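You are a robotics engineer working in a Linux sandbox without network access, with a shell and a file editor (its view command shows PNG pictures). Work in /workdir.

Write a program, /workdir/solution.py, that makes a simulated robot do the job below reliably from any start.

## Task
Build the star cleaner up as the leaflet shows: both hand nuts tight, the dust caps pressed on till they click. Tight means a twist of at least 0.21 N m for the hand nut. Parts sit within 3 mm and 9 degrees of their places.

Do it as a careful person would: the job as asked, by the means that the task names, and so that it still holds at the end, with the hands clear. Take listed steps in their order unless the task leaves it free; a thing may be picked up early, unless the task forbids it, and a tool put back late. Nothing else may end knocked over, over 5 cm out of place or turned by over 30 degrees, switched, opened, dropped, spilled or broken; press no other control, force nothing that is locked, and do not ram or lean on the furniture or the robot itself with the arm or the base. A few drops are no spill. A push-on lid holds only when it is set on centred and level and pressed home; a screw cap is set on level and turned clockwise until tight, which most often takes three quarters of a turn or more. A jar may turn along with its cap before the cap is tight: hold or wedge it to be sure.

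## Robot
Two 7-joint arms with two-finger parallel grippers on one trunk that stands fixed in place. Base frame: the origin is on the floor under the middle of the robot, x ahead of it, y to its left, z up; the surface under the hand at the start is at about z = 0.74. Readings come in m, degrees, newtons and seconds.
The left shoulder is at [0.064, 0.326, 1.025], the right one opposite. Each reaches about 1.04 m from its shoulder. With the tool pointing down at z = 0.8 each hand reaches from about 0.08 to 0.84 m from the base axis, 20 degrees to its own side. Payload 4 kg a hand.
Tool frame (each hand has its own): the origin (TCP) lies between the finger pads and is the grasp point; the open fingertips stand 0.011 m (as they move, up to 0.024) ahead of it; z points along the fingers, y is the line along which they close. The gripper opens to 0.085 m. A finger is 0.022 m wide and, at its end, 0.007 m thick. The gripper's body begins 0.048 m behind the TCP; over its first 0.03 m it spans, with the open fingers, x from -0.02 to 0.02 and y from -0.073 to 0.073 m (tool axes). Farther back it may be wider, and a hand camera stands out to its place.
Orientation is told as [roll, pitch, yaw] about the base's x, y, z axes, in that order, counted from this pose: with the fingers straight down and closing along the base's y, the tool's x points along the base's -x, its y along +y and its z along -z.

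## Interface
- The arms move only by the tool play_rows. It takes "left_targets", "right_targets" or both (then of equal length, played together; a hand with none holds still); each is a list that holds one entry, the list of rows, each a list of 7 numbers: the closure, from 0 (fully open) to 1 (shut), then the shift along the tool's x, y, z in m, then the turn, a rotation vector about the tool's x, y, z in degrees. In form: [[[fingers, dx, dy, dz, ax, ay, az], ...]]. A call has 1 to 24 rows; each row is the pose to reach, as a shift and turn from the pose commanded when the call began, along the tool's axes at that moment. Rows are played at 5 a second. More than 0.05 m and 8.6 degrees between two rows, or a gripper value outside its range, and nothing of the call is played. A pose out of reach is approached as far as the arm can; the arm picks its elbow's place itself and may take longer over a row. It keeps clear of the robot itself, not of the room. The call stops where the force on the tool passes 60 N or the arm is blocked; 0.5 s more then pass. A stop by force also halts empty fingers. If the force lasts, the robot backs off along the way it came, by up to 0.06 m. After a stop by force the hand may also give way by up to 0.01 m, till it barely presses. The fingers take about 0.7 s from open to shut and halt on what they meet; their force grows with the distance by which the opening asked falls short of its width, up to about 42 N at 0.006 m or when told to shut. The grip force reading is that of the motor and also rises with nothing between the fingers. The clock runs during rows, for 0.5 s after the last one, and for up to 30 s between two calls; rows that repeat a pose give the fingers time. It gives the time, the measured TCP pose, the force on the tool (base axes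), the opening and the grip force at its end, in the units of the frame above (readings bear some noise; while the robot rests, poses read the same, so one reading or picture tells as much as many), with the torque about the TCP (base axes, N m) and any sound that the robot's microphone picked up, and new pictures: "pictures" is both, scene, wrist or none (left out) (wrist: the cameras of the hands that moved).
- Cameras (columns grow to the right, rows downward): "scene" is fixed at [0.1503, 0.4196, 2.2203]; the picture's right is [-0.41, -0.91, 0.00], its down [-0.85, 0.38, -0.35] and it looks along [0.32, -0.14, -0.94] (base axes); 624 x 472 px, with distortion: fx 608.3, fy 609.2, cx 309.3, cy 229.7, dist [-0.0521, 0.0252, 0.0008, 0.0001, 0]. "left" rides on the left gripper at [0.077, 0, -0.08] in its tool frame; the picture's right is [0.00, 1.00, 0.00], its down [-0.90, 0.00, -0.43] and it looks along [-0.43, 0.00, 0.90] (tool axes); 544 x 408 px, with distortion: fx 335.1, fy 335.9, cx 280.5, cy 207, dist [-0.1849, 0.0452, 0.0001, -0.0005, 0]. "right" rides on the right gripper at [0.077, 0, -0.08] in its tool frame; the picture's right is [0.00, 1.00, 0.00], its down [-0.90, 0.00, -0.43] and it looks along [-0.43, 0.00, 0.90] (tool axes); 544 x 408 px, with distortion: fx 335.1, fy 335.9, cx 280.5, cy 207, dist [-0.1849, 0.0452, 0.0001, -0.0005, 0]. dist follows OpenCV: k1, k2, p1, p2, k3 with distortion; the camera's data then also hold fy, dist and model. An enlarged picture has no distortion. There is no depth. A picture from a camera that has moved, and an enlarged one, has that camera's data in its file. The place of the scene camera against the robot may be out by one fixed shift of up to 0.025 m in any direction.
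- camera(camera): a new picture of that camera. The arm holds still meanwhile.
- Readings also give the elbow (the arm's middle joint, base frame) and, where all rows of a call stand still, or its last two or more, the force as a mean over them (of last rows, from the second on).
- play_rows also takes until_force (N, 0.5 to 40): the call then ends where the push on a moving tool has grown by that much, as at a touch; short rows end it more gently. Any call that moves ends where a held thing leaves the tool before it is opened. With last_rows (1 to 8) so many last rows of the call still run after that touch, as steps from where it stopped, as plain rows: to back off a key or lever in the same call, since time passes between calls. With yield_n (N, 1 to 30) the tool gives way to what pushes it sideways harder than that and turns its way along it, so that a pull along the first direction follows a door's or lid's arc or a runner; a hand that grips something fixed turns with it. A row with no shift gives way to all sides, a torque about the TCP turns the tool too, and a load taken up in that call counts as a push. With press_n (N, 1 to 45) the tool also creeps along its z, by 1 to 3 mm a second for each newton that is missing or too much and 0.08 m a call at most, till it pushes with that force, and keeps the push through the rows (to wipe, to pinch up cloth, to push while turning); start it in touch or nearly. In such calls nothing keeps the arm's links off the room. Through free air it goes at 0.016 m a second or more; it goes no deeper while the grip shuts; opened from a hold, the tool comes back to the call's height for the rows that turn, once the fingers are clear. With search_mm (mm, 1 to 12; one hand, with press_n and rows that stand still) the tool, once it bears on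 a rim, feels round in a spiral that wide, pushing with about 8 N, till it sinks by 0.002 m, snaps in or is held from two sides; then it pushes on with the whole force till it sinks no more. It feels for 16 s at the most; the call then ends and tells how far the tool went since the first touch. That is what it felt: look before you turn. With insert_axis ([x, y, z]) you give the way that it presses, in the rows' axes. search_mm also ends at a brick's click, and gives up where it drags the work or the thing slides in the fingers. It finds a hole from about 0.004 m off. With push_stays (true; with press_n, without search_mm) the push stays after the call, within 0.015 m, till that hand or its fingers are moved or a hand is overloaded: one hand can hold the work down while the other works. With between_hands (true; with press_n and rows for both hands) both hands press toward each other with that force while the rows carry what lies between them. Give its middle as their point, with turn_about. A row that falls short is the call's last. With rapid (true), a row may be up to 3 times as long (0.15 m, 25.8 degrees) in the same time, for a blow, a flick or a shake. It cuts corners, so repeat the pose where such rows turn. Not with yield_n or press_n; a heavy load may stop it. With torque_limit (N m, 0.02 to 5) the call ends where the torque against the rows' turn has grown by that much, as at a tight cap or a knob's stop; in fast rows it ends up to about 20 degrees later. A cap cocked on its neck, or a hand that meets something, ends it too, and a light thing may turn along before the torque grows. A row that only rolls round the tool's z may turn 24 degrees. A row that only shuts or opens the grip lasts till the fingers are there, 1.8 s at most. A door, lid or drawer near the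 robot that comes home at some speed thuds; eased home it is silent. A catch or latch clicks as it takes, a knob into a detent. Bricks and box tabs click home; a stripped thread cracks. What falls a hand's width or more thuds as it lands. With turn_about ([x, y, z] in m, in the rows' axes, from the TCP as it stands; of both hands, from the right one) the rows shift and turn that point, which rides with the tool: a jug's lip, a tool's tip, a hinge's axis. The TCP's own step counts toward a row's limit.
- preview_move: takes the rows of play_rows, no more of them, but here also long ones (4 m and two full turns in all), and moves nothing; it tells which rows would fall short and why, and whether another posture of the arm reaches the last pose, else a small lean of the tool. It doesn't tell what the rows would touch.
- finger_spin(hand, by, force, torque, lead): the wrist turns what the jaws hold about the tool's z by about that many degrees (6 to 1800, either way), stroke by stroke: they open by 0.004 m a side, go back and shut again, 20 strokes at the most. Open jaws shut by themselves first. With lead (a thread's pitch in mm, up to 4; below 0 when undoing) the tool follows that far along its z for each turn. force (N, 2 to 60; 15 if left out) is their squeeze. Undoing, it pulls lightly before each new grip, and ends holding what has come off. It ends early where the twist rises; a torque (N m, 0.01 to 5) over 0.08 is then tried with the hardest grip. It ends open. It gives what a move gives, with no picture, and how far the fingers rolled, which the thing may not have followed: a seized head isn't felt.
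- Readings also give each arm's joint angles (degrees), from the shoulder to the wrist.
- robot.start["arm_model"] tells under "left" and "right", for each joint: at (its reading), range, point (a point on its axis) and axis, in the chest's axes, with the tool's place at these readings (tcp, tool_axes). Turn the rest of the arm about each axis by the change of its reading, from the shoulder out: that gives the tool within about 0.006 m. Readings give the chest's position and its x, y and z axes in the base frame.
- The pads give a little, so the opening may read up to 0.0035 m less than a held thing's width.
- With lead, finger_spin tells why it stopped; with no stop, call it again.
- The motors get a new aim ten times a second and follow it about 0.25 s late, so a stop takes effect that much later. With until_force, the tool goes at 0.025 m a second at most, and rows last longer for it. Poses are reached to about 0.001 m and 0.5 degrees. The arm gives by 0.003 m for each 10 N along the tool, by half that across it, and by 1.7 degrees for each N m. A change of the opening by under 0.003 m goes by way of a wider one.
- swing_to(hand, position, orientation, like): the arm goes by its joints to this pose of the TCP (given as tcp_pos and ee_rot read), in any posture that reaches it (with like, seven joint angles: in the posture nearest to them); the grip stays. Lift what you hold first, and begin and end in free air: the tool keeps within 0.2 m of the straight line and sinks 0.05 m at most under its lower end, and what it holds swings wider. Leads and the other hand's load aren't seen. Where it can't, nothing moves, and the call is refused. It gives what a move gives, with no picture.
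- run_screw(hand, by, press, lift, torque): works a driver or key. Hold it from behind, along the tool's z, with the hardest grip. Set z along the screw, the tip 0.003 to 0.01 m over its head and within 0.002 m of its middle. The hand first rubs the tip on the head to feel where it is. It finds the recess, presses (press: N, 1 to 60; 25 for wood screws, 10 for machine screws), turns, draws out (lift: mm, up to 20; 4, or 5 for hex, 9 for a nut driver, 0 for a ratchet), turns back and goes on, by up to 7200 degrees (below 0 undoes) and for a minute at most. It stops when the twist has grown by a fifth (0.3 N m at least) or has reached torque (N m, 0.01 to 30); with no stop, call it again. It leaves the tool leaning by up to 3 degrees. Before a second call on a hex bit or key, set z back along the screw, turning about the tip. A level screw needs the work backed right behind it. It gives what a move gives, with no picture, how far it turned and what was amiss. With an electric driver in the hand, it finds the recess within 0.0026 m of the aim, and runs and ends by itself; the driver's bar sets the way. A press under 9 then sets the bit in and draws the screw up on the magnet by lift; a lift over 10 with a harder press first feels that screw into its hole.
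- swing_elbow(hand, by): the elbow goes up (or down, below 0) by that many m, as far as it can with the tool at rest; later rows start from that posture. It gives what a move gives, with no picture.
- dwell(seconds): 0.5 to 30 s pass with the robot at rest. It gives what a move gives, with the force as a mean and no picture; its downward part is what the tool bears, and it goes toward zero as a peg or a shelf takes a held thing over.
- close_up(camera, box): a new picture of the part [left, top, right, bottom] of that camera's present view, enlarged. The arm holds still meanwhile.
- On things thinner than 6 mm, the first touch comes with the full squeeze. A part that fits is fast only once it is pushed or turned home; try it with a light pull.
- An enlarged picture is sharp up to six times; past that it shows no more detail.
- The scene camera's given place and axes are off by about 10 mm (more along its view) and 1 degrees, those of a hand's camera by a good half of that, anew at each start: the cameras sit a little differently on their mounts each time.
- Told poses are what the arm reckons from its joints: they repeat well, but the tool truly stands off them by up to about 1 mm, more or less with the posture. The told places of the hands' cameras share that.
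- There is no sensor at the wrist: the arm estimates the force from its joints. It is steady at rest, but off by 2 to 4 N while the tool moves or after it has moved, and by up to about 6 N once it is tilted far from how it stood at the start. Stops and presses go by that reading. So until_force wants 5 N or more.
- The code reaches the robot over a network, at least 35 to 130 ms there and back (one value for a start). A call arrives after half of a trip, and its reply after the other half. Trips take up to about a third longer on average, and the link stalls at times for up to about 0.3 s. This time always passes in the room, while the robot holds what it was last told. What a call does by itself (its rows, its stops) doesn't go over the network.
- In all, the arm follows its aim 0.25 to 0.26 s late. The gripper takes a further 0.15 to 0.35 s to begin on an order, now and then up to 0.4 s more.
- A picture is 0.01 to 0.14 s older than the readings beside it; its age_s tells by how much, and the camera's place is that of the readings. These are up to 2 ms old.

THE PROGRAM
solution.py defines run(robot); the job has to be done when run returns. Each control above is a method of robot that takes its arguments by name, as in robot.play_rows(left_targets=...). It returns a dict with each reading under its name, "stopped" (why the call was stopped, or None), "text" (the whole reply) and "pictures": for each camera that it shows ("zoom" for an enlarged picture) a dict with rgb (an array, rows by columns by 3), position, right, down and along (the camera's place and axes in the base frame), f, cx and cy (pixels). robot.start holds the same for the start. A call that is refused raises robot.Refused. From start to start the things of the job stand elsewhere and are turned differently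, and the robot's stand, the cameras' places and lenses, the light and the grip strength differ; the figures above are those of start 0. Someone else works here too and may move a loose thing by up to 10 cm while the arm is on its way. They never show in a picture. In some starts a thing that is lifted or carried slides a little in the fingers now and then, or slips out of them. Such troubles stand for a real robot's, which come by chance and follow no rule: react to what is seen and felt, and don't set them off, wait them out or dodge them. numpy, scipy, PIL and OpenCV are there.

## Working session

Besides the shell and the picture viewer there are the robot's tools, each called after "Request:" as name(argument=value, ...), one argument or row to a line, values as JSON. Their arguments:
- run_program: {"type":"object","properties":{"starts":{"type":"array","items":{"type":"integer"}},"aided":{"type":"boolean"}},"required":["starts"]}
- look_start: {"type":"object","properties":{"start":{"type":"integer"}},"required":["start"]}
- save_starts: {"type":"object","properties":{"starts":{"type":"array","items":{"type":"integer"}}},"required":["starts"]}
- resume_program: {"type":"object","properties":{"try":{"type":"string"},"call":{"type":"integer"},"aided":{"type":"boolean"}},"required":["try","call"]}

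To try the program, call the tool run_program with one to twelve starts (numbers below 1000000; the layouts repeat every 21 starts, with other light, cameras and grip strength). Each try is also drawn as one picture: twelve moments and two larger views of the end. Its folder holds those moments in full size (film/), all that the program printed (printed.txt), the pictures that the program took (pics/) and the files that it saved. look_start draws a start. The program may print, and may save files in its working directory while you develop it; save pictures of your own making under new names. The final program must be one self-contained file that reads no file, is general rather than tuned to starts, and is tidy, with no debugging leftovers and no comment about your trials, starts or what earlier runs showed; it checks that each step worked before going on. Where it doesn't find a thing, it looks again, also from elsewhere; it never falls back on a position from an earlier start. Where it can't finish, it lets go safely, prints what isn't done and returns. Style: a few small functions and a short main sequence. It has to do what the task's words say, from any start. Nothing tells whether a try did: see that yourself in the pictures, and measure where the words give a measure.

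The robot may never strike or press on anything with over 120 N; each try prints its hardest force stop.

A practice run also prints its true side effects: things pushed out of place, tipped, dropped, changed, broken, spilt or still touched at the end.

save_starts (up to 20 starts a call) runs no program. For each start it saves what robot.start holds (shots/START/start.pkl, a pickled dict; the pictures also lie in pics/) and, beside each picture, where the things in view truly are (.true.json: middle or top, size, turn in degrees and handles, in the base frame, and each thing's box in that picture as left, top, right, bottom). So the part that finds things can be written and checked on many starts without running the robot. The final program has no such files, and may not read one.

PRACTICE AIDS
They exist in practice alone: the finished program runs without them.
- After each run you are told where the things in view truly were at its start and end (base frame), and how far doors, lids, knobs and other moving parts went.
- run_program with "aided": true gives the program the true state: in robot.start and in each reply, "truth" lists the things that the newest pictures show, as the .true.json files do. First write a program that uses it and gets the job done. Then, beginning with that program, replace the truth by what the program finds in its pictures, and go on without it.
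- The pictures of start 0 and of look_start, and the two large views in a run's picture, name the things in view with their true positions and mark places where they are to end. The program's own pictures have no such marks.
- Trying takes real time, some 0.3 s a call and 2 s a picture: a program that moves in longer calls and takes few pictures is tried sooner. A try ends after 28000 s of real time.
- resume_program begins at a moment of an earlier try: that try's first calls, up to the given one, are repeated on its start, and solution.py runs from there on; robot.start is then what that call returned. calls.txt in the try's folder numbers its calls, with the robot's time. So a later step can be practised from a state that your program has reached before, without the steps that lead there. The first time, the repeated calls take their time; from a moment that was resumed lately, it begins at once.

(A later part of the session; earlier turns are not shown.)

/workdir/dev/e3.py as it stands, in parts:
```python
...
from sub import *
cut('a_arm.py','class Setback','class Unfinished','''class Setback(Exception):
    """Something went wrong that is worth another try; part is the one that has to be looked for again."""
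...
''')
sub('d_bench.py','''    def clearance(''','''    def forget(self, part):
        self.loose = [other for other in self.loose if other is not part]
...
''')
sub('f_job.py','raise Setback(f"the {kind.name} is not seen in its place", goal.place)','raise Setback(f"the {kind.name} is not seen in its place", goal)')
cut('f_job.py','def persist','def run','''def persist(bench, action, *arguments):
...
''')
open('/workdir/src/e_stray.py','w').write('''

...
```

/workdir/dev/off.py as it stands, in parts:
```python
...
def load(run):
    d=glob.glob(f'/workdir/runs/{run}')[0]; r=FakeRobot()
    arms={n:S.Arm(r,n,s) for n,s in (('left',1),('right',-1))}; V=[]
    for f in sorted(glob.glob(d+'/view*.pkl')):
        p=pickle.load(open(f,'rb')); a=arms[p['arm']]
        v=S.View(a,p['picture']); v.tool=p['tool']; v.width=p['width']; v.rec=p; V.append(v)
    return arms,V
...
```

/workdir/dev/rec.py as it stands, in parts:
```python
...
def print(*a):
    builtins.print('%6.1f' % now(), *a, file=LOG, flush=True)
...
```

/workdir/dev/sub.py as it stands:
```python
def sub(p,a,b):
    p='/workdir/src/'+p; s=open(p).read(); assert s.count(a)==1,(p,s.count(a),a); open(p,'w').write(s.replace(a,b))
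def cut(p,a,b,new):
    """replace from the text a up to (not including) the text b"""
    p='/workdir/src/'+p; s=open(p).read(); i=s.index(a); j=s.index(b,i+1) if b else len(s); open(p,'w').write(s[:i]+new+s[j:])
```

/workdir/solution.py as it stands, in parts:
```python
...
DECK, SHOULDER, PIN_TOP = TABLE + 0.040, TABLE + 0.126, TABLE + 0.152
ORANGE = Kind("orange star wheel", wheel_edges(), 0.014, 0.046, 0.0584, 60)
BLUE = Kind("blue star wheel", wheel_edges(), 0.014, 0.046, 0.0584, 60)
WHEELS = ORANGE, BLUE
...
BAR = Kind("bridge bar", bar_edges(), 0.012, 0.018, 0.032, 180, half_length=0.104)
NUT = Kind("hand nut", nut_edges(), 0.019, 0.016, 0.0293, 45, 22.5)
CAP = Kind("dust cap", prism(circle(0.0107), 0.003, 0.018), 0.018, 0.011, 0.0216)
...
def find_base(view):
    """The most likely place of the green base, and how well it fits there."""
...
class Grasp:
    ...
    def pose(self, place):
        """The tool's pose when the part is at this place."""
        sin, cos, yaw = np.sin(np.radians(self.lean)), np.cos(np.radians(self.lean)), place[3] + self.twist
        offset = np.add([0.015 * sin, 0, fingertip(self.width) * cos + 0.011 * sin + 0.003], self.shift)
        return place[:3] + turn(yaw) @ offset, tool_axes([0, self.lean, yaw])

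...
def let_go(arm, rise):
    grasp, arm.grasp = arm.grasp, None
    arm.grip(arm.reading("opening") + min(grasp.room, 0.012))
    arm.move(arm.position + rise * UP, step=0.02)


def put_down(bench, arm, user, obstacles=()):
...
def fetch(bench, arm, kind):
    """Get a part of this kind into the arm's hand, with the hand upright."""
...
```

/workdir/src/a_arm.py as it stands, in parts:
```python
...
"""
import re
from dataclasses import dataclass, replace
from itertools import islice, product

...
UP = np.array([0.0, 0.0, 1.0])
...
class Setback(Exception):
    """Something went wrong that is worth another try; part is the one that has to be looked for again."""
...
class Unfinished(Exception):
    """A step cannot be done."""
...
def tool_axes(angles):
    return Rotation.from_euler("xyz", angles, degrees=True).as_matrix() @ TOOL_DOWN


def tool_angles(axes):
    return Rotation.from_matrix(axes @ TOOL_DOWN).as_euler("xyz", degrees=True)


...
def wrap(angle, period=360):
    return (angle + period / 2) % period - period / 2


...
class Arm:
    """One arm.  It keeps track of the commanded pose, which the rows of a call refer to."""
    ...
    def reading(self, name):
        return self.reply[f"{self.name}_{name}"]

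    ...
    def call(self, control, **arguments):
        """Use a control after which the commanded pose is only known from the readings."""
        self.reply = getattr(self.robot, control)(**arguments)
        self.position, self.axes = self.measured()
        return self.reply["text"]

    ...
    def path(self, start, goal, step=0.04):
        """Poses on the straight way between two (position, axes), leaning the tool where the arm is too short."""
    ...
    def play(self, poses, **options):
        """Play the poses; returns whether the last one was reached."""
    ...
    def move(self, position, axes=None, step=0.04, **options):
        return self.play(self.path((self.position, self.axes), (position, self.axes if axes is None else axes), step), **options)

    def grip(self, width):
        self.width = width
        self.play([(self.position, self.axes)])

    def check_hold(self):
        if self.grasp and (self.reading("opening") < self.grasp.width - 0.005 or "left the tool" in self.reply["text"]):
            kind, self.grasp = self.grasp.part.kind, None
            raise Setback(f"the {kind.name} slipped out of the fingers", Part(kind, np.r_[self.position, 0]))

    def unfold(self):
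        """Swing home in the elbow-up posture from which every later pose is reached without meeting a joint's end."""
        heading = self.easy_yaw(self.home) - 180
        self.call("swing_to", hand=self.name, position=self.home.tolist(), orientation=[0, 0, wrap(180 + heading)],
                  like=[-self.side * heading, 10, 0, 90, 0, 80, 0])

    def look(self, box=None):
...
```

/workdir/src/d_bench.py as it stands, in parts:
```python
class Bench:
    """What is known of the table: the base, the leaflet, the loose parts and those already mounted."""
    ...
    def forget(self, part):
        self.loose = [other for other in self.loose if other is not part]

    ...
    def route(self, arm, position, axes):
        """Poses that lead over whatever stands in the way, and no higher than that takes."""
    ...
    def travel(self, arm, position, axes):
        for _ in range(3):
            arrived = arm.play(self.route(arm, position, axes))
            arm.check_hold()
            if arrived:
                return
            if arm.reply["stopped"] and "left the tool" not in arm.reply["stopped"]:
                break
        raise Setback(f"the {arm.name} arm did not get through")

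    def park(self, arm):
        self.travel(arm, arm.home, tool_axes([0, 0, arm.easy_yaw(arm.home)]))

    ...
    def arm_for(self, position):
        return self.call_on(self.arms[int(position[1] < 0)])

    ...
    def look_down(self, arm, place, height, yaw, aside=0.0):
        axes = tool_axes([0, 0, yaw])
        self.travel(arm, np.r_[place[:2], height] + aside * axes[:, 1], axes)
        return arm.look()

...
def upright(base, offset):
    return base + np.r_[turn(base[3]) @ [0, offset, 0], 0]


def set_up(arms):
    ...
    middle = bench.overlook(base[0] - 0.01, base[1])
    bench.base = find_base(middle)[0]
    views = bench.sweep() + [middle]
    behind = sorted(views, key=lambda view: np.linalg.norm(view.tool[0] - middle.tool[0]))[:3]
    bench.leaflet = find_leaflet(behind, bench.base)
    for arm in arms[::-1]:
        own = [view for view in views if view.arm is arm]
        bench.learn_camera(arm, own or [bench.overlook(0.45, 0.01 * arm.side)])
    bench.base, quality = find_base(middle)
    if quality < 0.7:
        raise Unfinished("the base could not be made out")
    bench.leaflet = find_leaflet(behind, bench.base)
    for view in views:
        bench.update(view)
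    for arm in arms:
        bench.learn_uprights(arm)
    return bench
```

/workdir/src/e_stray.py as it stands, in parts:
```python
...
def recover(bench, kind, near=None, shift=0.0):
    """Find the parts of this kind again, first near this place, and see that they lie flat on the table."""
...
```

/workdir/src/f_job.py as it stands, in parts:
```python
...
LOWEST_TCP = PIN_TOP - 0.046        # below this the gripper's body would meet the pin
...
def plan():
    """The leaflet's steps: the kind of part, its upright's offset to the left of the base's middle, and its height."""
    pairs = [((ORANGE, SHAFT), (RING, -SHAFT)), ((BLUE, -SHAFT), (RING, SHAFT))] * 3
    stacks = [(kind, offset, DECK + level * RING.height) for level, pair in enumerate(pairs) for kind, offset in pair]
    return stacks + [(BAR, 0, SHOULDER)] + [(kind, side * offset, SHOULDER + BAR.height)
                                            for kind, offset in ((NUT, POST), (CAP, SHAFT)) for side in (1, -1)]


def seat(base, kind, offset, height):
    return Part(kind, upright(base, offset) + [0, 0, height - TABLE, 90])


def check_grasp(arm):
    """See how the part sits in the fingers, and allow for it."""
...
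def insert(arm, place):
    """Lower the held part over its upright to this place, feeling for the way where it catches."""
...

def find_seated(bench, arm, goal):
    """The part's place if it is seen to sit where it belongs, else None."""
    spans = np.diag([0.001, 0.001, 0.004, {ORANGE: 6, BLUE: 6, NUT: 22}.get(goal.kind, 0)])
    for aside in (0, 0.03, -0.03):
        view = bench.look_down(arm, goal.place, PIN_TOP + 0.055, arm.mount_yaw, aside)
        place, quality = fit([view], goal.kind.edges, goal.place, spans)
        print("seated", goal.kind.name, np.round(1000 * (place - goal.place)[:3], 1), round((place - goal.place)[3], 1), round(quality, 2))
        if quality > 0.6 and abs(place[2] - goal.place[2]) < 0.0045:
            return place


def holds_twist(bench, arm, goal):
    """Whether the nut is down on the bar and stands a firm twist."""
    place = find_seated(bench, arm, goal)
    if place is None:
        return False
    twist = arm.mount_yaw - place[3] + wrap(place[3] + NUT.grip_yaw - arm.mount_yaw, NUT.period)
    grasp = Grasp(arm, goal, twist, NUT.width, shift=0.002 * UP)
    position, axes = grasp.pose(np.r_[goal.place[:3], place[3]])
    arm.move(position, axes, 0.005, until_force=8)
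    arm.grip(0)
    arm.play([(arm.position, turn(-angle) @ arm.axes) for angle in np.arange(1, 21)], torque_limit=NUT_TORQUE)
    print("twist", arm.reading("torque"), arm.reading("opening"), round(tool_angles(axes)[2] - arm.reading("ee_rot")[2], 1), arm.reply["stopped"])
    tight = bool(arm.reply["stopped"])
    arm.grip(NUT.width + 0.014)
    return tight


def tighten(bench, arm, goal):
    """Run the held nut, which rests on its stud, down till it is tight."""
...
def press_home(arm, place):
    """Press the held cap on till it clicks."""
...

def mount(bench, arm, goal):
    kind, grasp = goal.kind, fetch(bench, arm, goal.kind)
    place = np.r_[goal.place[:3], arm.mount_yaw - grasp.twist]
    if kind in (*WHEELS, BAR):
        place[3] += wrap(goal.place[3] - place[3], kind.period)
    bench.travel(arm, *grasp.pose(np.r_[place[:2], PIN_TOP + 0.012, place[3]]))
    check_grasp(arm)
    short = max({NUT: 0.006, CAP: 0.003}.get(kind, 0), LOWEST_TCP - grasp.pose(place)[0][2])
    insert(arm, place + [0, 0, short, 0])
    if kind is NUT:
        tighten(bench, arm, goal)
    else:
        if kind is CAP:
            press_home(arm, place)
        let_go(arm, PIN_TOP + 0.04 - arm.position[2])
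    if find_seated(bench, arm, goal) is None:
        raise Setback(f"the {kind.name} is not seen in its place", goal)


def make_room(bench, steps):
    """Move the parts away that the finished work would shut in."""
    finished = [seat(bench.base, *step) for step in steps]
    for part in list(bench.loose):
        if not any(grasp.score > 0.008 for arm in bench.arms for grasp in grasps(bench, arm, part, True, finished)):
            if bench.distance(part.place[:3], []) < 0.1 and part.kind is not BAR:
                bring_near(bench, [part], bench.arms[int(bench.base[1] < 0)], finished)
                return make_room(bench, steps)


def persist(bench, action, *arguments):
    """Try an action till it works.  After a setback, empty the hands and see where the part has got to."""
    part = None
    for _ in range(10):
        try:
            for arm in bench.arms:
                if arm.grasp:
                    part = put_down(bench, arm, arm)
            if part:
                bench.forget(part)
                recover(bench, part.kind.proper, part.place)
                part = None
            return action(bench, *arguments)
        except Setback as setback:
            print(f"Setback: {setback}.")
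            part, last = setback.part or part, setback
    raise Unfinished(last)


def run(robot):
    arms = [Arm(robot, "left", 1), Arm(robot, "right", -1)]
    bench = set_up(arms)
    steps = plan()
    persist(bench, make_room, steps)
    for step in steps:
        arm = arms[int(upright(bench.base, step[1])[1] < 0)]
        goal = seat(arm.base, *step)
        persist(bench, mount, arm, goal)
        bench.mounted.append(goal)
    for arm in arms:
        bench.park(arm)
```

```bash
cd /workdir && cat runs/01[89]*/log.txt | grep " seated" | python3 -c "
import sys,re,collections,numpy as np
D=collections.defaultdict(list)
for l in sys.stdin:
    m=re.search(r'seated (.*?) \[(.*?)\] (\S+) (\S+)',l); D[m[1]].append([float(m[4])]+[float(x) for x in m[2].split()])
for k,v in D.items():
    v=np.array(v); print(k,len(v),np.sort(v[:,0])[:8],np.median(v[:,0]),'dz',np.percentile(v[:,3],[0,5,50,95,100]))
"; cat runs/01[89]*/log.txt | grep " inhand" | python3 -c "
import sys,re,collections,numpy as np
D=collections.defaultdict(list)
for l in sys.stdin:
    m=re.search(r'inhand (.*?) \[(.*?)\] (\S+) (\S+)',l); D[m[1]].append([float(m[4])]+[float(x) for x in m[2].split()]+[float(m[3])])
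for k,v in D.items():
    v=np.array(v); print(k,len(v),np.sort(v[:,0])[:6],np.median(v[:,0]),v[:,1:].min(0),v[:,1:].max(0))
"; cat dev/seat_test.py
```

```text
orange star wheel 60 [0.8  0.81 0.81 0.81 0.81 0.82 0.82 0.82] 0.85 dz [-2.1   -1.805 -0.25   1.22   4.   ]
spacer ring 122 [0.74 0.75 0.75 0.75 0.76 0.77 0.77 0.77] 0.81 dz [-1.6 -0.8  0.7  2.7  4. ]
blue star wheel 60 [0.79 0.8  0.8  0.8  0.81 0.81 0.81 0.81] 0.85 dz [-3.9   -2.905 -1.4    0.94   2.3  ]
bridge bar 20 [0.66 0.67 0.68 0.68 0.71 0.75 0.88 0.89] 0.89 dz [-0.8  -0.42  0.2   1.6   1.6 ]
hand nut 80 [0.89 0.9  0.9  0.91 0.91 0.91 0.92 0.92] 0.94 dz [-1.3 -1.2 -0.2  1.1  1.4]
dust cap 27 [1. 1. 1. 1. 1. 1. 1. 1.] 1.0 dz [-4.   -3.81 -2.6  -1.4  -1.1 ]
orange star wheel 60 [0.92 0.93 0.93 0.93 0.93 0.94] 0.96 [-1.11 -1.06 -6.39 -0.17] [ 2.5   0.98 -0.11  0.38]
spacer ring 120 [0.72 0.74 0.74 0.75 0.77 0.77] 0.88 [-1.39 -1.8  -1.83  0.  ] [2.64 1.09 4.28 0.  ]
blue star wheel 60 [0.91 0.91 0.92 0.92 0.92 0.92] 0.94 [-0.79 -1.65 -7.83 -0.62] [ 2.59  1.07 -0.11  0.31]
bridge bar 20 [0.84 0.85 0.86 0.92 0.92 0.94] 1.0 [-1.57 -1.5  -3.84 -0.2 ] [1.3  1.07 0.94 0.1 ]
hand nut 40 [0.79 0.8  0.8  0.81 0.81 0.82] 0.89 [ -2.73  -1.57 -10.89  -1.59] [2.45 1.31 2.83 2.39]
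dust cap 87 [0.85 0.86 0.86 0.86 0.88 0.88] 0.93 [-1.11 -1.65 -4.5   0.  ] [4.35 1.2  0.72 0.  ]
import sys; sys.path.insert(0,'dev')
from off import *
K={k.name:k for k in (S.ORANGE,S.BLUE,S.RING,S.BAR,S.NUT,S.CAP)}
def cases(run):
    arms,V=views(run); goal=None; out=[]
    for l in open(f'runs/{run}/log.txt'):
        m=re.search(r'> mount  \w+ ([a-z ]+)(\[.*\])',l)
        if m: goal=S.Part(K[m[1]],np.array(eval(m[2])))
        m=re.search(r'view (\d+) look_down',l)
        if m and goal: out.append((V[int(m[1])],goal,int(m[1])))
    return out
if __name__=='__main__':
  R={}
  for run in sys.argv[1:]:
    C=cases(run)
    for i,(v,g,n) in enumerate(C):
        def q(g,v=v):
            spans=np.diag([0.001,0.001,0.004,{S.ORANGE:6,S.BLUE:6,S.NUT:22}.get(g.kind,0)])
            p,q=S.fit([v],g.kind.edges,g.place,spans); return q,1000*(p[2]-g.place[2])
        R.setdefault(('pos',g.kind.name),[]).append(q(g)+(run,n))
        nxt=[h for _,h,_ in C[i+1:] if np.linalg.norm(h.place[:2]-g.place[:2])<0.04 and h.place[2]>g.place[2]+0.005]
        if nxt: R.setdefault(('neg',nxt[0].kind.name),[]).append(q(nxt[0])+(run,n))
  for k,x in sorted(R.items(),key=lambda kv:kv[0][::-1]):
    a=np.array([e[:2] for e in x]); w=x[a[:,0].argmin() if k[0]=='pos' else a[:,0].argmax()]
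    print(k,len(x),np.percentile(a[:,0],[0,10,50,90,100]).round(2),np.percentile(a[:,1],[0,50,100]).round(1),w[2:])
```

```bash
cd /workdir && ls shots; python3 - <<'E'
import pickle,glob,numpy as np
for f in sorted(glob.glob('shots/*/start.pkl'),key=lambda f:int(f.split('/')[1])):
    s=pickle.load(open(f,'rb')); print(f.split('/')[1],s['left_tcp_pos'],np.round(s['left_joint angles']),s['right_tcp_pos'],np.round(s['right_joint angles']))
E
for f in runs/019*/log.txt; do head -1 $f | cut -c1-150; done
```

```text
0
1
10
2
3
4
5
6
7
8
9
0 [0.4621, 0.2873, 1.0983] [133. -37.  86.  84.  37.  97. 137.] [0.4492, -0.1005, 1.0577] [ 16.  21. -22.  80.   8.  81. 142.]
1 [0.4121, 0.2029, 1.148] [-13.  12. -42.  78.   8.  94. 152.] [0.4242, -0.1775, 1.0704] [-16.  18. -52.  88.  14.  81. 143.]
2 [0.4224, 0.1802, 1.0798] [ -4.  14. -34.  87.   8.  82. 150.] [0.4098, -0.2086, 1.0866] [-22.  13. -51.  89.  10.  83. 150.]
3 [0.4368, 0.1429, 1.0712] [  1.  19. -35.  83.  11.  82. 144.] [0.4664, -0.2792, 1.0467] [-39.  32. -76.  88.  32.  84. 142.]
4 [0.4118, 0.2039, 1.1128] [-28.  17. -64.  84.  15.  88. 144.] [0.3708, -0.0596, 1.1318] [ 39.  14.  -2.  75.   0.  91. 139.]
5 [0.4011, 0.5142, 1.1539] [  -2.   11.   35.   76.   -6.   95. -145.] [0.3764, -0.005, 1.0257] [ 45.  21.  -1.  84.   0.  75. 134.]
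6 [0.4397, 0.134, 1.0819] [  2.  20. -36.  80.  11.  84. 142.] [0.4712, -0.2712, 1.0467] [-37.  33. -75.  87.  32.  84. 141.]
7 [0.4491, 0.0989, 1.0798] [ 15.  21. -24.  76.   8.  85. 142.] [0.4101, -0.208, 1.0813] [-33.  21. -73.  90.  20.  84. 139.]
8 [0.4934, 0.2277, 1.0556] [-16.  25. -45.  81.  17.  82. 151.] [0.4141, -0.1994, 1.0814] [-30.  21. -71.  88.  20.  84. 139.]
9 [0.4491, 0.0989, 1.1171] [ 16.  21. -22.  69.   8.  91. 143.] [0.3875, -0.2473, 1.1429] [-48.  25. -95.  84.  25.  98. 136.]
10 [0.4469, 0.1088, 1.0967] [ 13.  20. -25.  74.   8.  87. 143.] [0.419, -0.1887, 1.1266] [-16.  15. -51.  80.  12.  90. 147.]
  19.4   view 0 set_up left [0.646 0.132 1.044] [ -0.  25. 161.] [3.6, 28.2, -24.6, 77.7, 17.0, 52.2, -12.0]
  19.0   view 0 set_up left [0.646 0.131 1.046] [  0.  25. 161.] [6.8, 27.0, -18.9, 78.4, 12.5, 50.9, -8.7]
  19.2   view 0 set_up left [0.646 0.13  1.046] [  0.  25. 161.] [7.7, 27.1, -17.7, 78.0, 12.0, 51.3, -8.6]
  18.3   view 0 set_up left [0.645 0.13  1.046] [ -0.  25. 161.] [3.8, 27.8, -24.2, 78.1, 16.4, 51.8, -11.5]
  18.9   view 0 set_up left [0.647 0.132 1.044] [  0.  25. 162.] [3.3, 28.2, -24.9, 77.9, 16.9, 51.8, -12.0]
  18.6   view 0 set_up left [0.644 0.129 1.045] [  0.  25. 161.] [11.9, 26.2, -10.9, 78.6, 7.0, 50.7, -5.1]
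  18.6   view 0 set_up left [0.647 0.133 1.042] [ -0.  25. 161.] [10.8, 26.9, -12.5, 78.1, 8.8, 51.1, -6.2]
  19.2   view 0 set_up left [0.646 0.131 1.043] [  0.  25. 162.] [13.0, 26.3, -8.9, 78.5, 6.0, 50.6, -4.4]
  18.8   view 0 set_up left [0.646 0.132 1.046] [  0.  25. 161.] [3.5, 27.8, -24.2, 78.0, 16.1, 51.7, -11.4]
  18.7   view 0 set_up left [0.647 0.132 1.045] [  0.  25. 161.] [1.8, 28.6, -27.5, 77.7, 18.7, 52.2, -13.1]
  19.1   view 0 set_up left [0.647 0.132 1.046] [ -0.  25. 161.] [7.6, 27.2, -17.8, 77.8, 12.2, 51.4, -8.6]
  19.5   view 0 set_up left [0.645 0.131 1.045] [  0.  25. 161.] [-1.4, 29.6, -33.2, 77.7, 22.7, 53.2, -15.9]
```

```bash
cd /workdir && python3 - <<'E'
import sys,re; sys.path.insert(0,'dev')
from sub import *
for f in ('e_stray.py','f_job.py'):
    p='src/'+f; s=open(p).read()
    s=''.join(l for l in s.splitlines(True) if not re.match(r'\s*print\("(inhand|insert|seated|twist|spin|press|examine)"',l))
    open(p,'w').write(s)
sub('a_arm.py','import re\n','import re\nfrom contextlib import suppress\n')
sub('a_arm.py','''        self.call("swing_to", hand=self.name, position=self.home.tolist(), orientation=[0, 0, wrap(180 + heading)],
                  like=[-self.side * heading, 10, 0, 90, 0, 80, 0])
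''','''        for _ in range(3):
            self.move(np.r_[self.position[:2], max(self.position[2] + 0.02, 1.02)])
            with suppress(self.robot.Refused):
                return self.call("swing_to", hand=self.name, position=self.home.tolist(),
                                 orientation=[0, 0, wrap(180 + heading)], like=[-self.side * heading, 10, 0, 90, 0, 80, 0])
''')
cut('f_job.py','def find_seated','def holds_twist','''def find_seated(bench, arm, goal):
    """The part's place if it is seen to sit where it belongs, else None."""
    spans = np.diag([0.001, 0.001, 0.005, {ORANGE: 6, BLUE: 6, NUT: 22}.get(goal.kind, 0)])
    for aside in (0, 0.03, -0.03):
        view = bench.look_down(arm, goal.place, PIN_TOP + 0.055, arm.mount_yaw, aside)
        place, quality = fit([view], goal.kind.edges, goal.place, spans)
        if quality > (0.56 if goal.kind is BAR else 0.68) and abs(place[2] - goal.place[2]) < 0.0055:
            return place


''')
cut('f_job.py','def mount(','def make_room','''def set_on(bench, arm, goal):
    """Fetch a part, bring it to its place, fasten it if it is a nut or a cap, and let go."""
    kind, grasp = goal.kind, fetch(bench, arm, goal.kind)
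    place = np.r_[goal.place[:3], arm.mount_yaw - grasp.twist]
    if kind in (*WHEELS, BAR):
        place[3] += wrap(goal.place[3] - place[3], kind.period)
    bench.travel(arm, *grasp.pose(np.r_[place[:2], PIN_TOP + 0.012, place[3]]))
    check_grasp(arm)
    short = max({NUT: 0.006, CAP: 0.003}.get(kind, 0), LOWEST_TCP - grasp.pose(place)[0][2])
    insert(arm, place + [0, 0, short, 0])
    if kind is NUT:
        return tighten(bench, arm, goal)
    if kind is CAP:
        press_home(arm, place)
    let_go(arm, PIN_TOP + 0.04 - arm.position[2])


def mount(bench, kind, offset, height):
    """Do a step of the leaflet, and see that the part is in its place."""
    arm = bench.arm_for(upright(bench.base, offset))
    goal = seat(arm.base, kind, offset, height)
    try:
        set_on(bench, arm, goal)
    except Setback:     # a part that slips out right over its upright may slide down to its place
        if arm.grasp or kind in (NUT, CAP) or np.linalg.norm(arm.position[:2] - goal.place[:2]) > 0.025:
            raise
    if find_seated(bench, arm, goal) is None:
        raise Setback(f"the {kind.name} is not in its place", goal)
    bench.mounted.append(goal)


''')
cut('f_job.py','def persist(',None,'''def persist(bench, action, *arguments):
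    """Try an action till it works.  After a setback, empty the hands and see where the part has got to."""
    part = None
    for attempt in range(12):
        try:
            for arm in bench.arms:
                if arm.grasp:
                    part = put_down(bench, arm, arm)
                if attempt % 4 == 3:
                    arm.unfold()
            if part:
                bench.forget(part)
                recover(bench, part.kind.proper, part.place)
                part = None
            return action(bench, *arguments)
        except Setback as setback:
            print(f"Setback: {setback}.")
            part, last = setback.part or part, setback
    raise Unfinished(last)


def withdraw(bench, troubles):
    """Leave both hands empty and clear of the work."""
    for arm in sorted(bench.arms, key=lambda arm: arm.grasp is None):
        if arm.grasp:
            with suppress(*troubles):
                put_down(bench, arm, arm)
        with suppress(*troubles):
            bench.park(arm)


def run(robot):
    troubles = Setback, Unfinished, robot.Refused
    bench, steps = None, plan()
    try:
        bench = set_up([Arm(robot, "left", 1), Arm(robot, "right", -1)])
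        persist(bench, make_room, steps)
        while steps:
            persist(bench, mount, *steps[0])
            del steps[0]
        print("The star cleaner is built.")
    except troubles as trouble:
        print(f"Not finished: {trouble}. Not yet in place:", ", ".join(kind.name for kind, _, _ in steps))
    if bench:
        withdraw(bench, troubles)
''')
sub('d_bench.py','''    bench.base, quality = find_base(middle)
''','''    bench.base, quality = max(map(find_base, behind), key=lambda found: found[1])
''')
E
cat > dev/rec.py <<'E'


import builtins, copy, pickle, time, traceback
SHOTS, LOG, ARMS = [], open('log.txt', 'w'), []
np.set_printoptions(precision=4, suppress=True, linewidth=200)
def now(): return max([a.reply['t'] for a in ARMS] or [0])
def print(*a):
    builtins.print('%6.1f' % now(), *a, file=LOG, flush=True)
    if str(a[0]).startswith(('Not fin', 'The star')): builtins.print(str(a[0])[:120])
def _brief(x):
    if isinstance(x, Arm): return x.name
    if isinstance(x, Kind): return x.name
    if isinstance(x, Part): return '%s%s q%.2f' % (x.kind.name + (' tilt %d' % x.kind.tilt if x.kind.proper is not x.kind else ''), np.round(x.place, 4).tolist(), x.quality)
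    if isinstance(x, Grasp): return 'G(%s %s yaw %.0f lean %.0f room %.3f sh %s sc %.4f)' % (x.arm.name, _brief(x.part), (x.twist + x.part.place[3]) % 360, x.lean, x.room, np.round(x.shift, 3), x.score)
    if isinstance(x, Bench): return ''
    if isinstance(x, (list, tuple)): return '[%d]' % len(x)
    return str(x)
def _trace(name):
    f = globals()[name]
    def g(*a, **k):
        print('>', name, *map(_brief, a))
        r = f(*a, **k)
        if r is not None and name != 'take': print('<', name, _brief(r))
        return r
    globals()[name] = g
for _n in ('pick', 'free_place', 'rake', 'mount', 'calibrate', 'recover', 'set_right', 'take', 'examine'): _trace(_n)
_init, _look, _play, _call, _set_up, _run, _fit = Arm.__init__, Arm.look, Arm.play, Arm.call, set_up, run, fit
def fit(views, edges, place, *a, **k):
    r = _fit(views, edges, place, *a, **k)
    who = traceback.extract_stack()[-2].name
    if who in ('check_grasp', 'find_seated', 'learn_uprights', 'find_base'): print(' ', who, np.round((r[0] - place) * [1000, 1000, 1000, 1], 1), '%.2f' % r[1])
    return r
def _i(self, *a): _init(self, *a); ARMS.append(self)
def _rec(self, box=None):
    v = _look(self, box)
    who = [f.name for f in traceback.extract_stack()[-5:-1]]
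    g = self.grasp
    SHOTS.append(0)
    pickle.dump(dict(arm=self.name, picture=v.picture, tool=v.tool, width=v.width, error=self.camera_error.copy(), t=self.reply['t'], box=box, who=who, base=self.base,
                     grasp=g and (g.part.kind.name, g.twist, g.lean, g.shift, g.width)), open('view%03d.pkl' % (len(SHOTS) - 1), 'wb'))
    print('  view', len(SHOTS) - 1, who[-1], self.name, np.round(v.tool[0], 3), np.round(tool_angles(v.tool[1])), self.reading('joint angles'))
    return v
def _extra(self): return [l for l in self.reply['text'].split('\n') if l and not l.startswith(('left', 'right', 'chest', 't:'))]
def _p(self, poses, **o):
    ok = _play(self, poses, **o)
    if not ok or _extra(self): print('  play', self.name, ok, o, _extra(self), 'aim', poses[-1][0], 'at', self.position, self.reading('contact_force'), self.reading('opening'), self.reading('joint angles'))
    return ok
def _c(self, control, **a):
    r = _call(self, control, **a); print(' ', control, _extra(self), self.position); return r
def set_up(arms):
    global BENCH
    b = BENCH = _set_up(arms)
    print('base', b.base, 'leaflet', b.leaflet, [(a.base, a.camera_error) for a in arms])
    print(len(b.loose), [_brief(p) for p in sorted(b.loose, key=lambda p: p.kind.name)])
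    return b
def run(robot):
    t = time.process_time()
    try: _run(robot)
    except Exception:
        print(traceback.format_exc()); builtins.print(traceback.format_exc()[-300:])
    print('cpu', time.process_time() - t)
Arm.__init__, Arm.look, Arm.play, Arm.call = _i, _rec, _p, _c
E
cat > dev/x_drop.py <<'E'


# practice only: let go of parts on their way to the uprights
RNG, DROPS = None, []
_travel = Bench.travel
def _t(self, arm, position, axes):
    global RNG
    RNG = RNG or np.random.default_rng(int(abs(arm.robot.start['left_tcp_pos'][0] * 1e4 + arm.camera_error[0] * 1e7)))
    who = traceback.extract_stack()[-2].name
    if arm.grasp and who == 'set_on' and DROPS.count(len(self.mounted)) < 1 and RNG.random() < (0.45 if len(self.mounted) < 12 else 0.9):
        DROPS.append(len(self.mounted))
        poses = self.route(arm, position, axes)
        k = int(np.clip(len(poses) * RNG.uniform(0.45, 1.12), 1, len(poses)))
        arm.play(poses[:k])
        lean = RNG.choice([0, 0, 12, 30])
        if lean: arm.move(arm.position + 0.012 * UP, tool_axes([0, lean, tool_angles(arm.axes)[2]]))
        print('DROP', arm.grasp.part.kind.name, arm.position - self.base[:3], 'lean', lean, k, len(poses))
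        arm.grip(arm.grasp.width + 0.012); arm.grip(0)
        arm.check_hold()
    return _travel(self, arm, position, axes)
Bench.travel = _t
E
cat src/*.py dev/rec.py dev/x_drop.py > solution.py; python3 -m pyflakes solution.py; sed -n '/^def set_up/,$p' src/d_bench.py
```

```text
def set_up(arms):
    """Find the base, the leaflet and the parts, and calibrate the cameras."""
    for arm in arms:
        arm.unfold()
    for y in (0.12, -0.12, 0.36, -0.36, 0.6, -0.6):
        arm = arms[int(y < 0)]
        arm.move(*arm.overlook(0.68, y))
        base, quality = find_base(arm.look())
        arm.move(arm.home, tool_axes([0, 0, arm.easy_yaw(arm.home)]))
        if quality > 0.3:
            break
    else:
        raise Unfinished("the base was not found")
    bench = Bench(arms, base, base + [0.13, 0, 0, 0])
    middle = bench.overlook(base[0] - 0.01, base[1])
    bench.base = find_base(middle)[0]
    views = bench.sweep() + [middle]
    behind = sorted(views, key=lambda view: np.linalg.norm(view.tool[0] - middle.tool[0]))[:3]
    bench.leaflet = find_leaflet(behind, bench.base)
    for arm in arms[::-1]:
        own = [view for view in views if view.arm is arm]
        bench.learn_camera(arm, own or [bench.overlook(0.45, 0.01 * arm.side)])
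    bench.base, quality = max(map(find_base, behind), key=lambda found: found[1])
    if quality < 0.7:
        raise Unfinished("the base could not be made out")
    bench.leaflet = find_leaflet(behind, bench.base)
    for view in views:
        bench.update(view)
    for arm in arms:
        bench.learn_uprights(arm)
    return bench
python3.13: No module named pyflakes
```

```bash
cd /workdir && python3 - <<'E'
import sys,re; sys.path.insert(0,'dev')
from sub import *
sub('d_bench.py','''    bench.base, quality = max(map(find_base, behind), key=lambda found: found[1])
    if quality < 0.7:
''','''    bench.base = next((place for place, quality in map(find_base, behind) if quality > 0.7), None)
    if bench.base is None:
''')
E
cat src/*.py dev/rec.py dev/x_drop.py > solution.py; python3 -c "
import runpy; runpy.run_path('solution.py')"; rm -f log.txt; python3 dev/seat_test.py 2>&1 | tail -3
```

```text
(no output)
```

Request:
run_program(
  starts=[42,43,44,45,47,48],
)

```text
start 42: the program ran to its end; ended at 360 s after 142 calls; force stops 0; side effects: none; picture: runs/021_start42/film.png
truly, at the start (base frame, m): orange star wheel middle [0.463, 0.073, 0.747], turned 159.0 degrees; spacer ring middle [0.635, -0.112, 0.747], turned 141.0 degrees; blue star wheel middle [0.704, -0.299, 0.747], turned 157.0 degrees; spacer ring middle [0.496, 0.249, 0.747], turned 98.0 degrees; orange star wheel middle [0.628, 0.305, 0.747], turned 17.0 degrees; spacer ring middle [0.412, 0.192, 0.747], turned 22.0 degrees; blue star wheel middle [0.741, -0.084, 0.747], turned 23.0 degrees; spacer ring middle [0.575, 0.024, 0.747], turned -41.0 degrees; orange star wheel middle [0.566, 0.496, 0.747], turned 8.0 degrees; spacer ring middle [0.738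, -0.189, 0.747], turned -17.0 degrees; blue star wheel middle [0.57, -0.341, 0.747], turned -158.0 degrees; spacer ring middle [0.527, -0.031, 0.747], turned 83.0 degrees; bridge bar middle [0.797, 0.485, 0.746], turned -89.0 degrees; hand nut middle [0.748, 0.024, 0.749], turned -96.0 degrees; dust cap middle [0.676, -0.192, 0.749], turned -104.0 degrees; hand nut middle [0.593, -0.216, 0.749], turned 67.0 degrees
truly, at the end (base frame, m): orange star wheel middle [0.46, -0.015, 0.747], turned 157.0 degrees; spacer ring middle [0.635, -0.112, 0.747], turned 141.0 degrees; blue star wheel middle [0.704, -0.299, 0.747], turned 157.0 degrees; spacer ring middle [0.706, 0.065, 0.787], turned 152.0 degrees; orange star wheel middle [0.628, 0.305, 0.747], turned 17.0 degrees; spacer ring middle [0.412, 0.192, 0.747], turned 22.0 degrees; blue star wheel middle [0.741, -0.084, 0.747], turned 23.0 degrees; spacer ring middle [0.575, 0.024, 0.747], turned -41.0 degrees; orange star wheel middle [0.674, 0.113, 0.787], turned -91.0 degrees; spacer ring middle [0.738, -0.189, 0.747], turned -17.0 degrees; blue star wheel middle [0.57, -0.341, 0.747], turned -158.0 degrees; spacer ring middle [0.527, -0.031, 0.747], turned 83.0 degrees; bridge bar middle [0.797, 0.485, 0.746], turned -89.0 degrees; hand nut middle [0.56, 0.1, 0.749], turned -153.0 degrees; dust cap middle [0.676, -0.192, 0.749], turned -104.0 degrees; hand nut middle [0.593, -0.216, 0.749], turned 67.0 degrees
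Not finished: a spacer ring has fallen where the fingers cannot get at it. Not yet in place:

start 43: the program ran to its end; ended at 3322 s after 1425 calls; force stops 0; side effects: none; picture: runs/021_start43/film.png
truly, at the start (base frame, m): orange star wheel middle [0.443, 0.196, 0.747], turned -92.0 degrees; spacer ring middle [0.553, 0.089, 0.747], turned -42.0 degrees; blue star wheel middle [0.421, -0.107, 0.747], turned -66.0 degrees; spacer ring middle [0.787, -0.047, 0.747], turned -108.0 degrees; orange star wheel middle [0.608, 0.192, 0.747], turned -51.0 degrees; spacer ring middle [0.518, -0.075, 0.747], turned -161.0 degrees; blue star wheel middle [0.571, -0.226, 0.747], turned -56.0 degrees; spacer ring middle [0.573, 0.028, 0.747], turned 55.0 degrees; orange star wheel middle [0.636, 0.327, 0.747], turned 67.0 degrees; spacer ring middle [0.409, 0.04, 0.747], turned -34.0 degrees; blue star wheel middle [0.699, -0.308, 0.747], turned -11.0 degrees; spacer ring middle [0.453, -0.274, 0.747], turned 53.0 degrees; bridge bar middle [0.882, 0.324, 0.746], turned 109.0 degrees; hand nut middle [0.768, -0.168, 0.749], turned -58.0 degrees; dust cap middle [0.792, -0.346, 0.749], turned 20.0 degrees; hand nut middle [0.519, -0.367, 0.749], turned -99.0 degrees
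truly, at the end (base frame, m): orange star wheel middle [0.674, 0.013, 0.843], turned 147.0 degrees; blue star wheel middle [0.674, -0.053, 0.857], turned -86.0 degrees; orange star wheel middle [0.674, 0.013, 0.815], turned -150.0 degrees; orange star wheel middle [0.674, 0.013, 0.787], turned -34.0 degrees; blue star wheel middle [0.674, -0.053, 0.829], turned 148.0 degrees; bridge bar middle [0.675, -0.021, 0.872], turned -90.0 degrees; hand nut middle [0.674, -0.12, 0.887], turned -100.0 degrees; dust cap middle [0.674, -0.053, 0.887], turned -95.0 degrees; hand nut middle [0.674, 0.08, 0.887], turned -147.0 degrees; dust cap middle [0.674, 0.013, 0.887], turned 114.0 degrees
The star cleaner is built.

start 44: the program ran to its end; ended at 507 s after 210 calls; force stops 0; side effects: none; picture: runs/021_start44/film.png
truly, at the start (base frame, m): orange star wheel middle [0.538, 0.097, 0.747], turned 0.0 degrees; spacer ring middle [0.536, -0.014, 0.747], turned -36.0 degrees; blue star wheel middle [0.509, -0.286, 0.747], turned 99.0 degrees; spacer ring middle [0.413, -0.011, 0.747], turned 123.0 degrees; orange star wheel middle [0.384, 0.079, 0.747], turned 103.0 degrees; spacer ring middle [0.368, 0.217, 0.747], turned -37.0 degrees; blue star wheel middle [0.634, -0.22, 0.747], turned -4.0 degrees; spacer ring middle [0.408, -0.115, 0.747], turned -137.0 degrees; orange star wheel middle [0.549, 0.264, 0.747], turned 1.0 degrees; spacer ring middle [0.728, -0.214, 0.747], turned 141.0 degrees; blue star wheel middle [0.65, -0.499, 0.747], turned 163.0 degrees; spacer ring middle [0.782, 0.023, 0.747], turned -72.0 degrees; bridge bar middle [0.789, 0.374, 0.746], turned -114.0 degrees; hand nut middle [0.863, -0.325, 0.749], turned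 -48.0 degrees; dust cap middle [0.776, -0.504, 0.749], turned 114.0 degrees; hand nut middle [0.628, -0.311, 0.749], turned -140.0 degrees
truly, at the end (base frame, m): orange star wheel middle [0.674, 0.013, 0.787], turned -90.0 degrees; spacer ring middle [0.536, -0.014, 0.747], turned -36.0 degrees; blue star wheel middle [0.509, -0.286, 0.747], turned 99.0 degrees; spacer ring middle [0.413, -0.011, 0.747], turned 123.0 degrees; orange star wheel middle [0.384, 0.079, 0.747], turned 103.0 degrees; spacer ring middle [0.368, 0.217, 0.747], turned -37.0 degrees; blue star wheel middle [0.634, -0.22, 0.747], turned -4.0 degrees; spacer ring middle [0.408, -0.115, 0.747], turned -137.0 degrees; orange star wheel middle [0.492, -0.065, 0.781], turned -173.0 degrees; spacer ring middle [0.704, -0.069, 0.787], turned 160.0 degrees; blue star wheel middle [0.65, -0.499, 0.747], turned 163.0 degrees; spacer ring middle [0.56, -0.08, 0.747], turned -47.0 degrees; bridge bar middle [0.789, 0.374, 0.746], turned -114.0 degrees; hand nut middle [0.863, -0.325, 0.749], turned -48.0 degrees; dust cap middle [0.776, -0.504, 0.749], turned 114.0 degrees; hand nut middle [0.628, -0.311, 0.749], turned -140.0 degrees
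Not finished: a spacer ring has fallen where the fingers cannot get at it. Not yet in place:

start 45: the program ran to its end; ended at 1935 s after 667 calls; force stops 0; side effects: none; picture: runs/021_start45/film.png
truly, at the start (base frame, m): orange star wheel middle [0.49, 0.161, 0.747], turned -18.0 degrees; spacer ring middle [0.567, -0.18, 0.747], turned 56.0 degrees; blue star wheel middle [0.581, -0.419, 0.747], turned 66.0 degrees; spacer ring middle [0.706, 0.104, 0.747], turned 136.0 degrees; orange star wheel middle [0.451, 0.005, 0.747], turned -82.0 degrees; spacer ring middle [0.773, -0.08, 0.747], turned 25.0 degrees; blue star wheel middle [0.333, -0.269, 0.747], turned -110.0 degrees; spacer ring middle [0.397, -0.146, 0.747], turned -116.0 degrees; orange star wheel middle [0.605, 0.328, 0.747], turned 172.0 degrees; spacer ring middle [0.549, -0.12, 0.747], turned 17.0 degrees; blue star wheel middle [0.718, -0.352, 0.747], turned 36.0 degrees; spacer ring middle [0.538, 0.052, 0.747], turned -52.0 degrees; bridge bar middle [0.792, 0.253, 0.746], turned -50.0 degrees; hand nut middle [0.592, -0.064, 0.749], turned 135.0 degrees; dust cap middle [0.687, -0.482, 0.749], turned 66.0 degrees; hand nut middle [0.794, -0.492, 0.749], turned -170.0 degrees
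truly, at the end (base frame, m): orange star wheel middle [0.627, 0.198, 0.747], turned 3.0 degrees; spacer ring middle [0.451, -0.108, 0.747], turned -153.0 degrees; blue star wheel middle [0.674, -0.103, 0.801], turned 150.0 degrees; spacer ring middle [0.706, 0.104, 0.747], turned 136.0 degrees; orange star wheel middle [0.674, -0.037, 0.787], turned -150.0 degrees; blue star wheel middle [0.333, -0.269, 0.747], turned -110.0 degrees; spacer ring middle [0.674, -0.037, 0.801], turned -66.0 degrees; orange star wheel middle [0.605, 0.328, 0.747], turned 172.0 degrees; spacer ring middle [0.549, -0.12, 0.747], turned 17.0 degrees; blue star wheel middle [0.718, -0.352, 0.747], turned 36.0 degrees; spacer ring middle [0.473, 0.062, 0.747], turned -63.0 degrees; bridge bar middle [0.792, 0.253, 0.746], turned -50.0 degrees; hand nut middle [0.58, -0.085, 0.749], turned 141.0 degrees; dust cap middle [0.687, -0.482, 0.749], turned 66.0 degrees; hand nut middle [0.794, -0.492, 0.749], turned -170.0 degrees; dust cap middle [0.627, -0.262, 0.749], turned -107.0 degrees
Not finished: the fingers did not close on the orange star wheel. Not yet in place:

start 47: the program ran to its end; ended at 1491 s after 529 calls; force stops 0; side effects: none; picture: runs/021_start47/film.png
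truly, at the start (base frame, m): orange star wheel middle [0.511, 0.49, 0.747], turned 89.0 degrees; spacer ring middle [0.505, 0.253, 0.747], turned -102.0 degrees; blue star wheel middle [0.41, 0.048, 0.747], turned -158.0 degrees; spacer ring middle [0.438, 0.378, 0.747], turned 51.0 degrees; orange star wheel middle [0.68, 0.463, 0.747], turned -73.0 degrees; spacer ring middle [0.597, -0.066, 0.747], turned -121.0 degrees; blue star wheel middle [0.544, 0.138, 0.747], turned -73.0 degrees; spacer ring middle [0.564, 0.251, 0.747], turned -22.0 degrees; orange star wheel middle [0.58, 0.699, 0.747], turned 55.0 degrees; spacer ring middle [0.765, 0.31, 0.747], turned 142.0 degrees; blue star wheel middle [0.637, -0.187, 0.747], turned -21.0 degrees; spacer ring middle [0.544, 0.405, 0.747], turned -60.0 degrees; bridge bar middle [0.788, 0.628, 0.746], turned -3.0 degrees; hand nut middle [0.687, 0.009, 0.749], turned -124.0 degrees; dust cap middle [0.761, -0.116, 0.749], turned -50.0 degrees; hand nut middle [0.76, 0.147, 0.749], turned -171.0 degrees
truly, at the end (base frame, m): orange star wheel middle [0.674, 0.313, 0.815], turned -30.0 degrees; spacer ring middle [0.505, 0.269, 0.747], turned -109.0 degrees; blue star wheel middle [0.557, 0.243, 0.747], turned 113.0 degrees; spacer ring middle [0.674, 0.313, 0.801], turned -36.0 degrees; orange star wheel middle [0.68, 0.463, 0.747], turned -73.0 degrees; spacer ring middle [0.597, -0.066, 0.747], turned -121.0 degrees; blue star wheel middle [0.674, 0.247, 0.801], turned -150.0 degrees; spacer ring middle [0.595, 0.259, 0.747], turned -8.0 degrees; orange star wheel middle [0.674, 0.313, 0.787], turned -90.0 degrees; spacer ring middle [0.674, 0.246, 0.815], turned 118.0 degrees; blue star wheel middle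 [0.637, -0.187, 0.747], turned -21.0 degrees; spacer ring middle [0.674, 0.248, 0.787], turned -136.0 degrees; bridge bar middle [0.788, 0.628, 0.746], turned -3.0 degrees; hand nut middle [0.687, 0.009, 0.749], turned -124.0 degrees; dust cap middle [0.761, -0.116, 0.749], turned -50.0 degrees; hand nut middle [0.76, 0.147, 0.749], turned -171.0 degrees
Not finished: the blue star wheel is not where it was. Not yet in place:

start 48: the program ran to its end; ended at 2773 s after 1349 calls; force stops 0; side effects: none; picture: runs/021_start48/film.png
truly, at the start (base frame, m): orange star wheel middle [0.506, 0.109, 0.747], turned -165.0 degrees; spacer ring middle [0.557, -0.262, 0.747], turned 119.0 degrees; blue star wheel middle [0.541, -0.08, 0.747], turned 141.0 degrees; spacer ring middle [0.622, 0.175, 0.747], turned -20.0 degrees; orange star wheel middle [0.641, 0.062, 0.747], turned 107.0 degrees; spacer ring middle [0.527, -0.183, 0.747], turned 62.0 degrees; blue star wheel middle [0.648, -0.334, 0.747], turned 170.0 degrees; spacer ring middle [0.785, -0.262, 0.747], turned 151.0 degrees; orange star wheel middle [0.58, 0.275, 0.747], turned -31.0 degrees; spacer ring middle [0.774, -0.105, 0.747], turned -130.0 degrees; blue star wheel middle [0.328, -0.31, 0.747], turned 69.0 degrees; spacer ring middle [0.399, 0.029, 0.747], turned -30.0 degrees; bridge bar middle [0.762, 0.137, 0.746], turned 77.0 degrees; hand nut middle [0.629, -0.484, 0.749], turned -8.0 degrees; dust cap middle [0.66, -0.539, 0.749], turned -168.0 degrees; hand nut middle [0.742, -0.395, 0.749], turned 140.0 degrees
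truly, at the end (base frame, m): orange star wheel middle [0.674, -0.086, 0.815], turned -148.0 degrees; blue star wheel middle [0.674, -0.153, 0.857], turned -147.0 degrees; spacer ring middle [0.696, -0.123, 0.794], turned 19.0 degrees; orange star wheel middle [0.674, -0.086, 0.787], turned 151.0 degrees; spacer ring middle [0.674, -0.086, 0.801], turned 140.0 degrees; blue star wheel middle [0.674, -0.153, 0.801], turned -91.0 degrees; spacer ring middle [0.674, -0.152, 0.843], turned 68.0 degrees; orange star wheel middle [0.674, -0.086, 0.843], turned 30.0 degrees; spacer ring middle [0.674, -0.152, 0.815], turned -72.0 degrees; blue star wheel middle [0.674, -0.153, 0.829], turned 149.0 degrees; spacer ring middle [0.674, -0.086, 0.829], turned -178.0 degrees; bridge bar middle [0.762, 0.137, 0.746], turned 77.0 degrees; hand nut middle [0.629, -0.484, 0.749], turned -8.0 degrees; dust cap middle [0.66, -0.539, 0.749], turned -168.0 degrees; hand nut middle [0.742, -0.395, 0.749], turned 140.0 degrees; dust cap middle [0.503, -0.443, 0.749], turned 6.0 degrees
Not finished: no spacer ring was found. Not yet in place:
```

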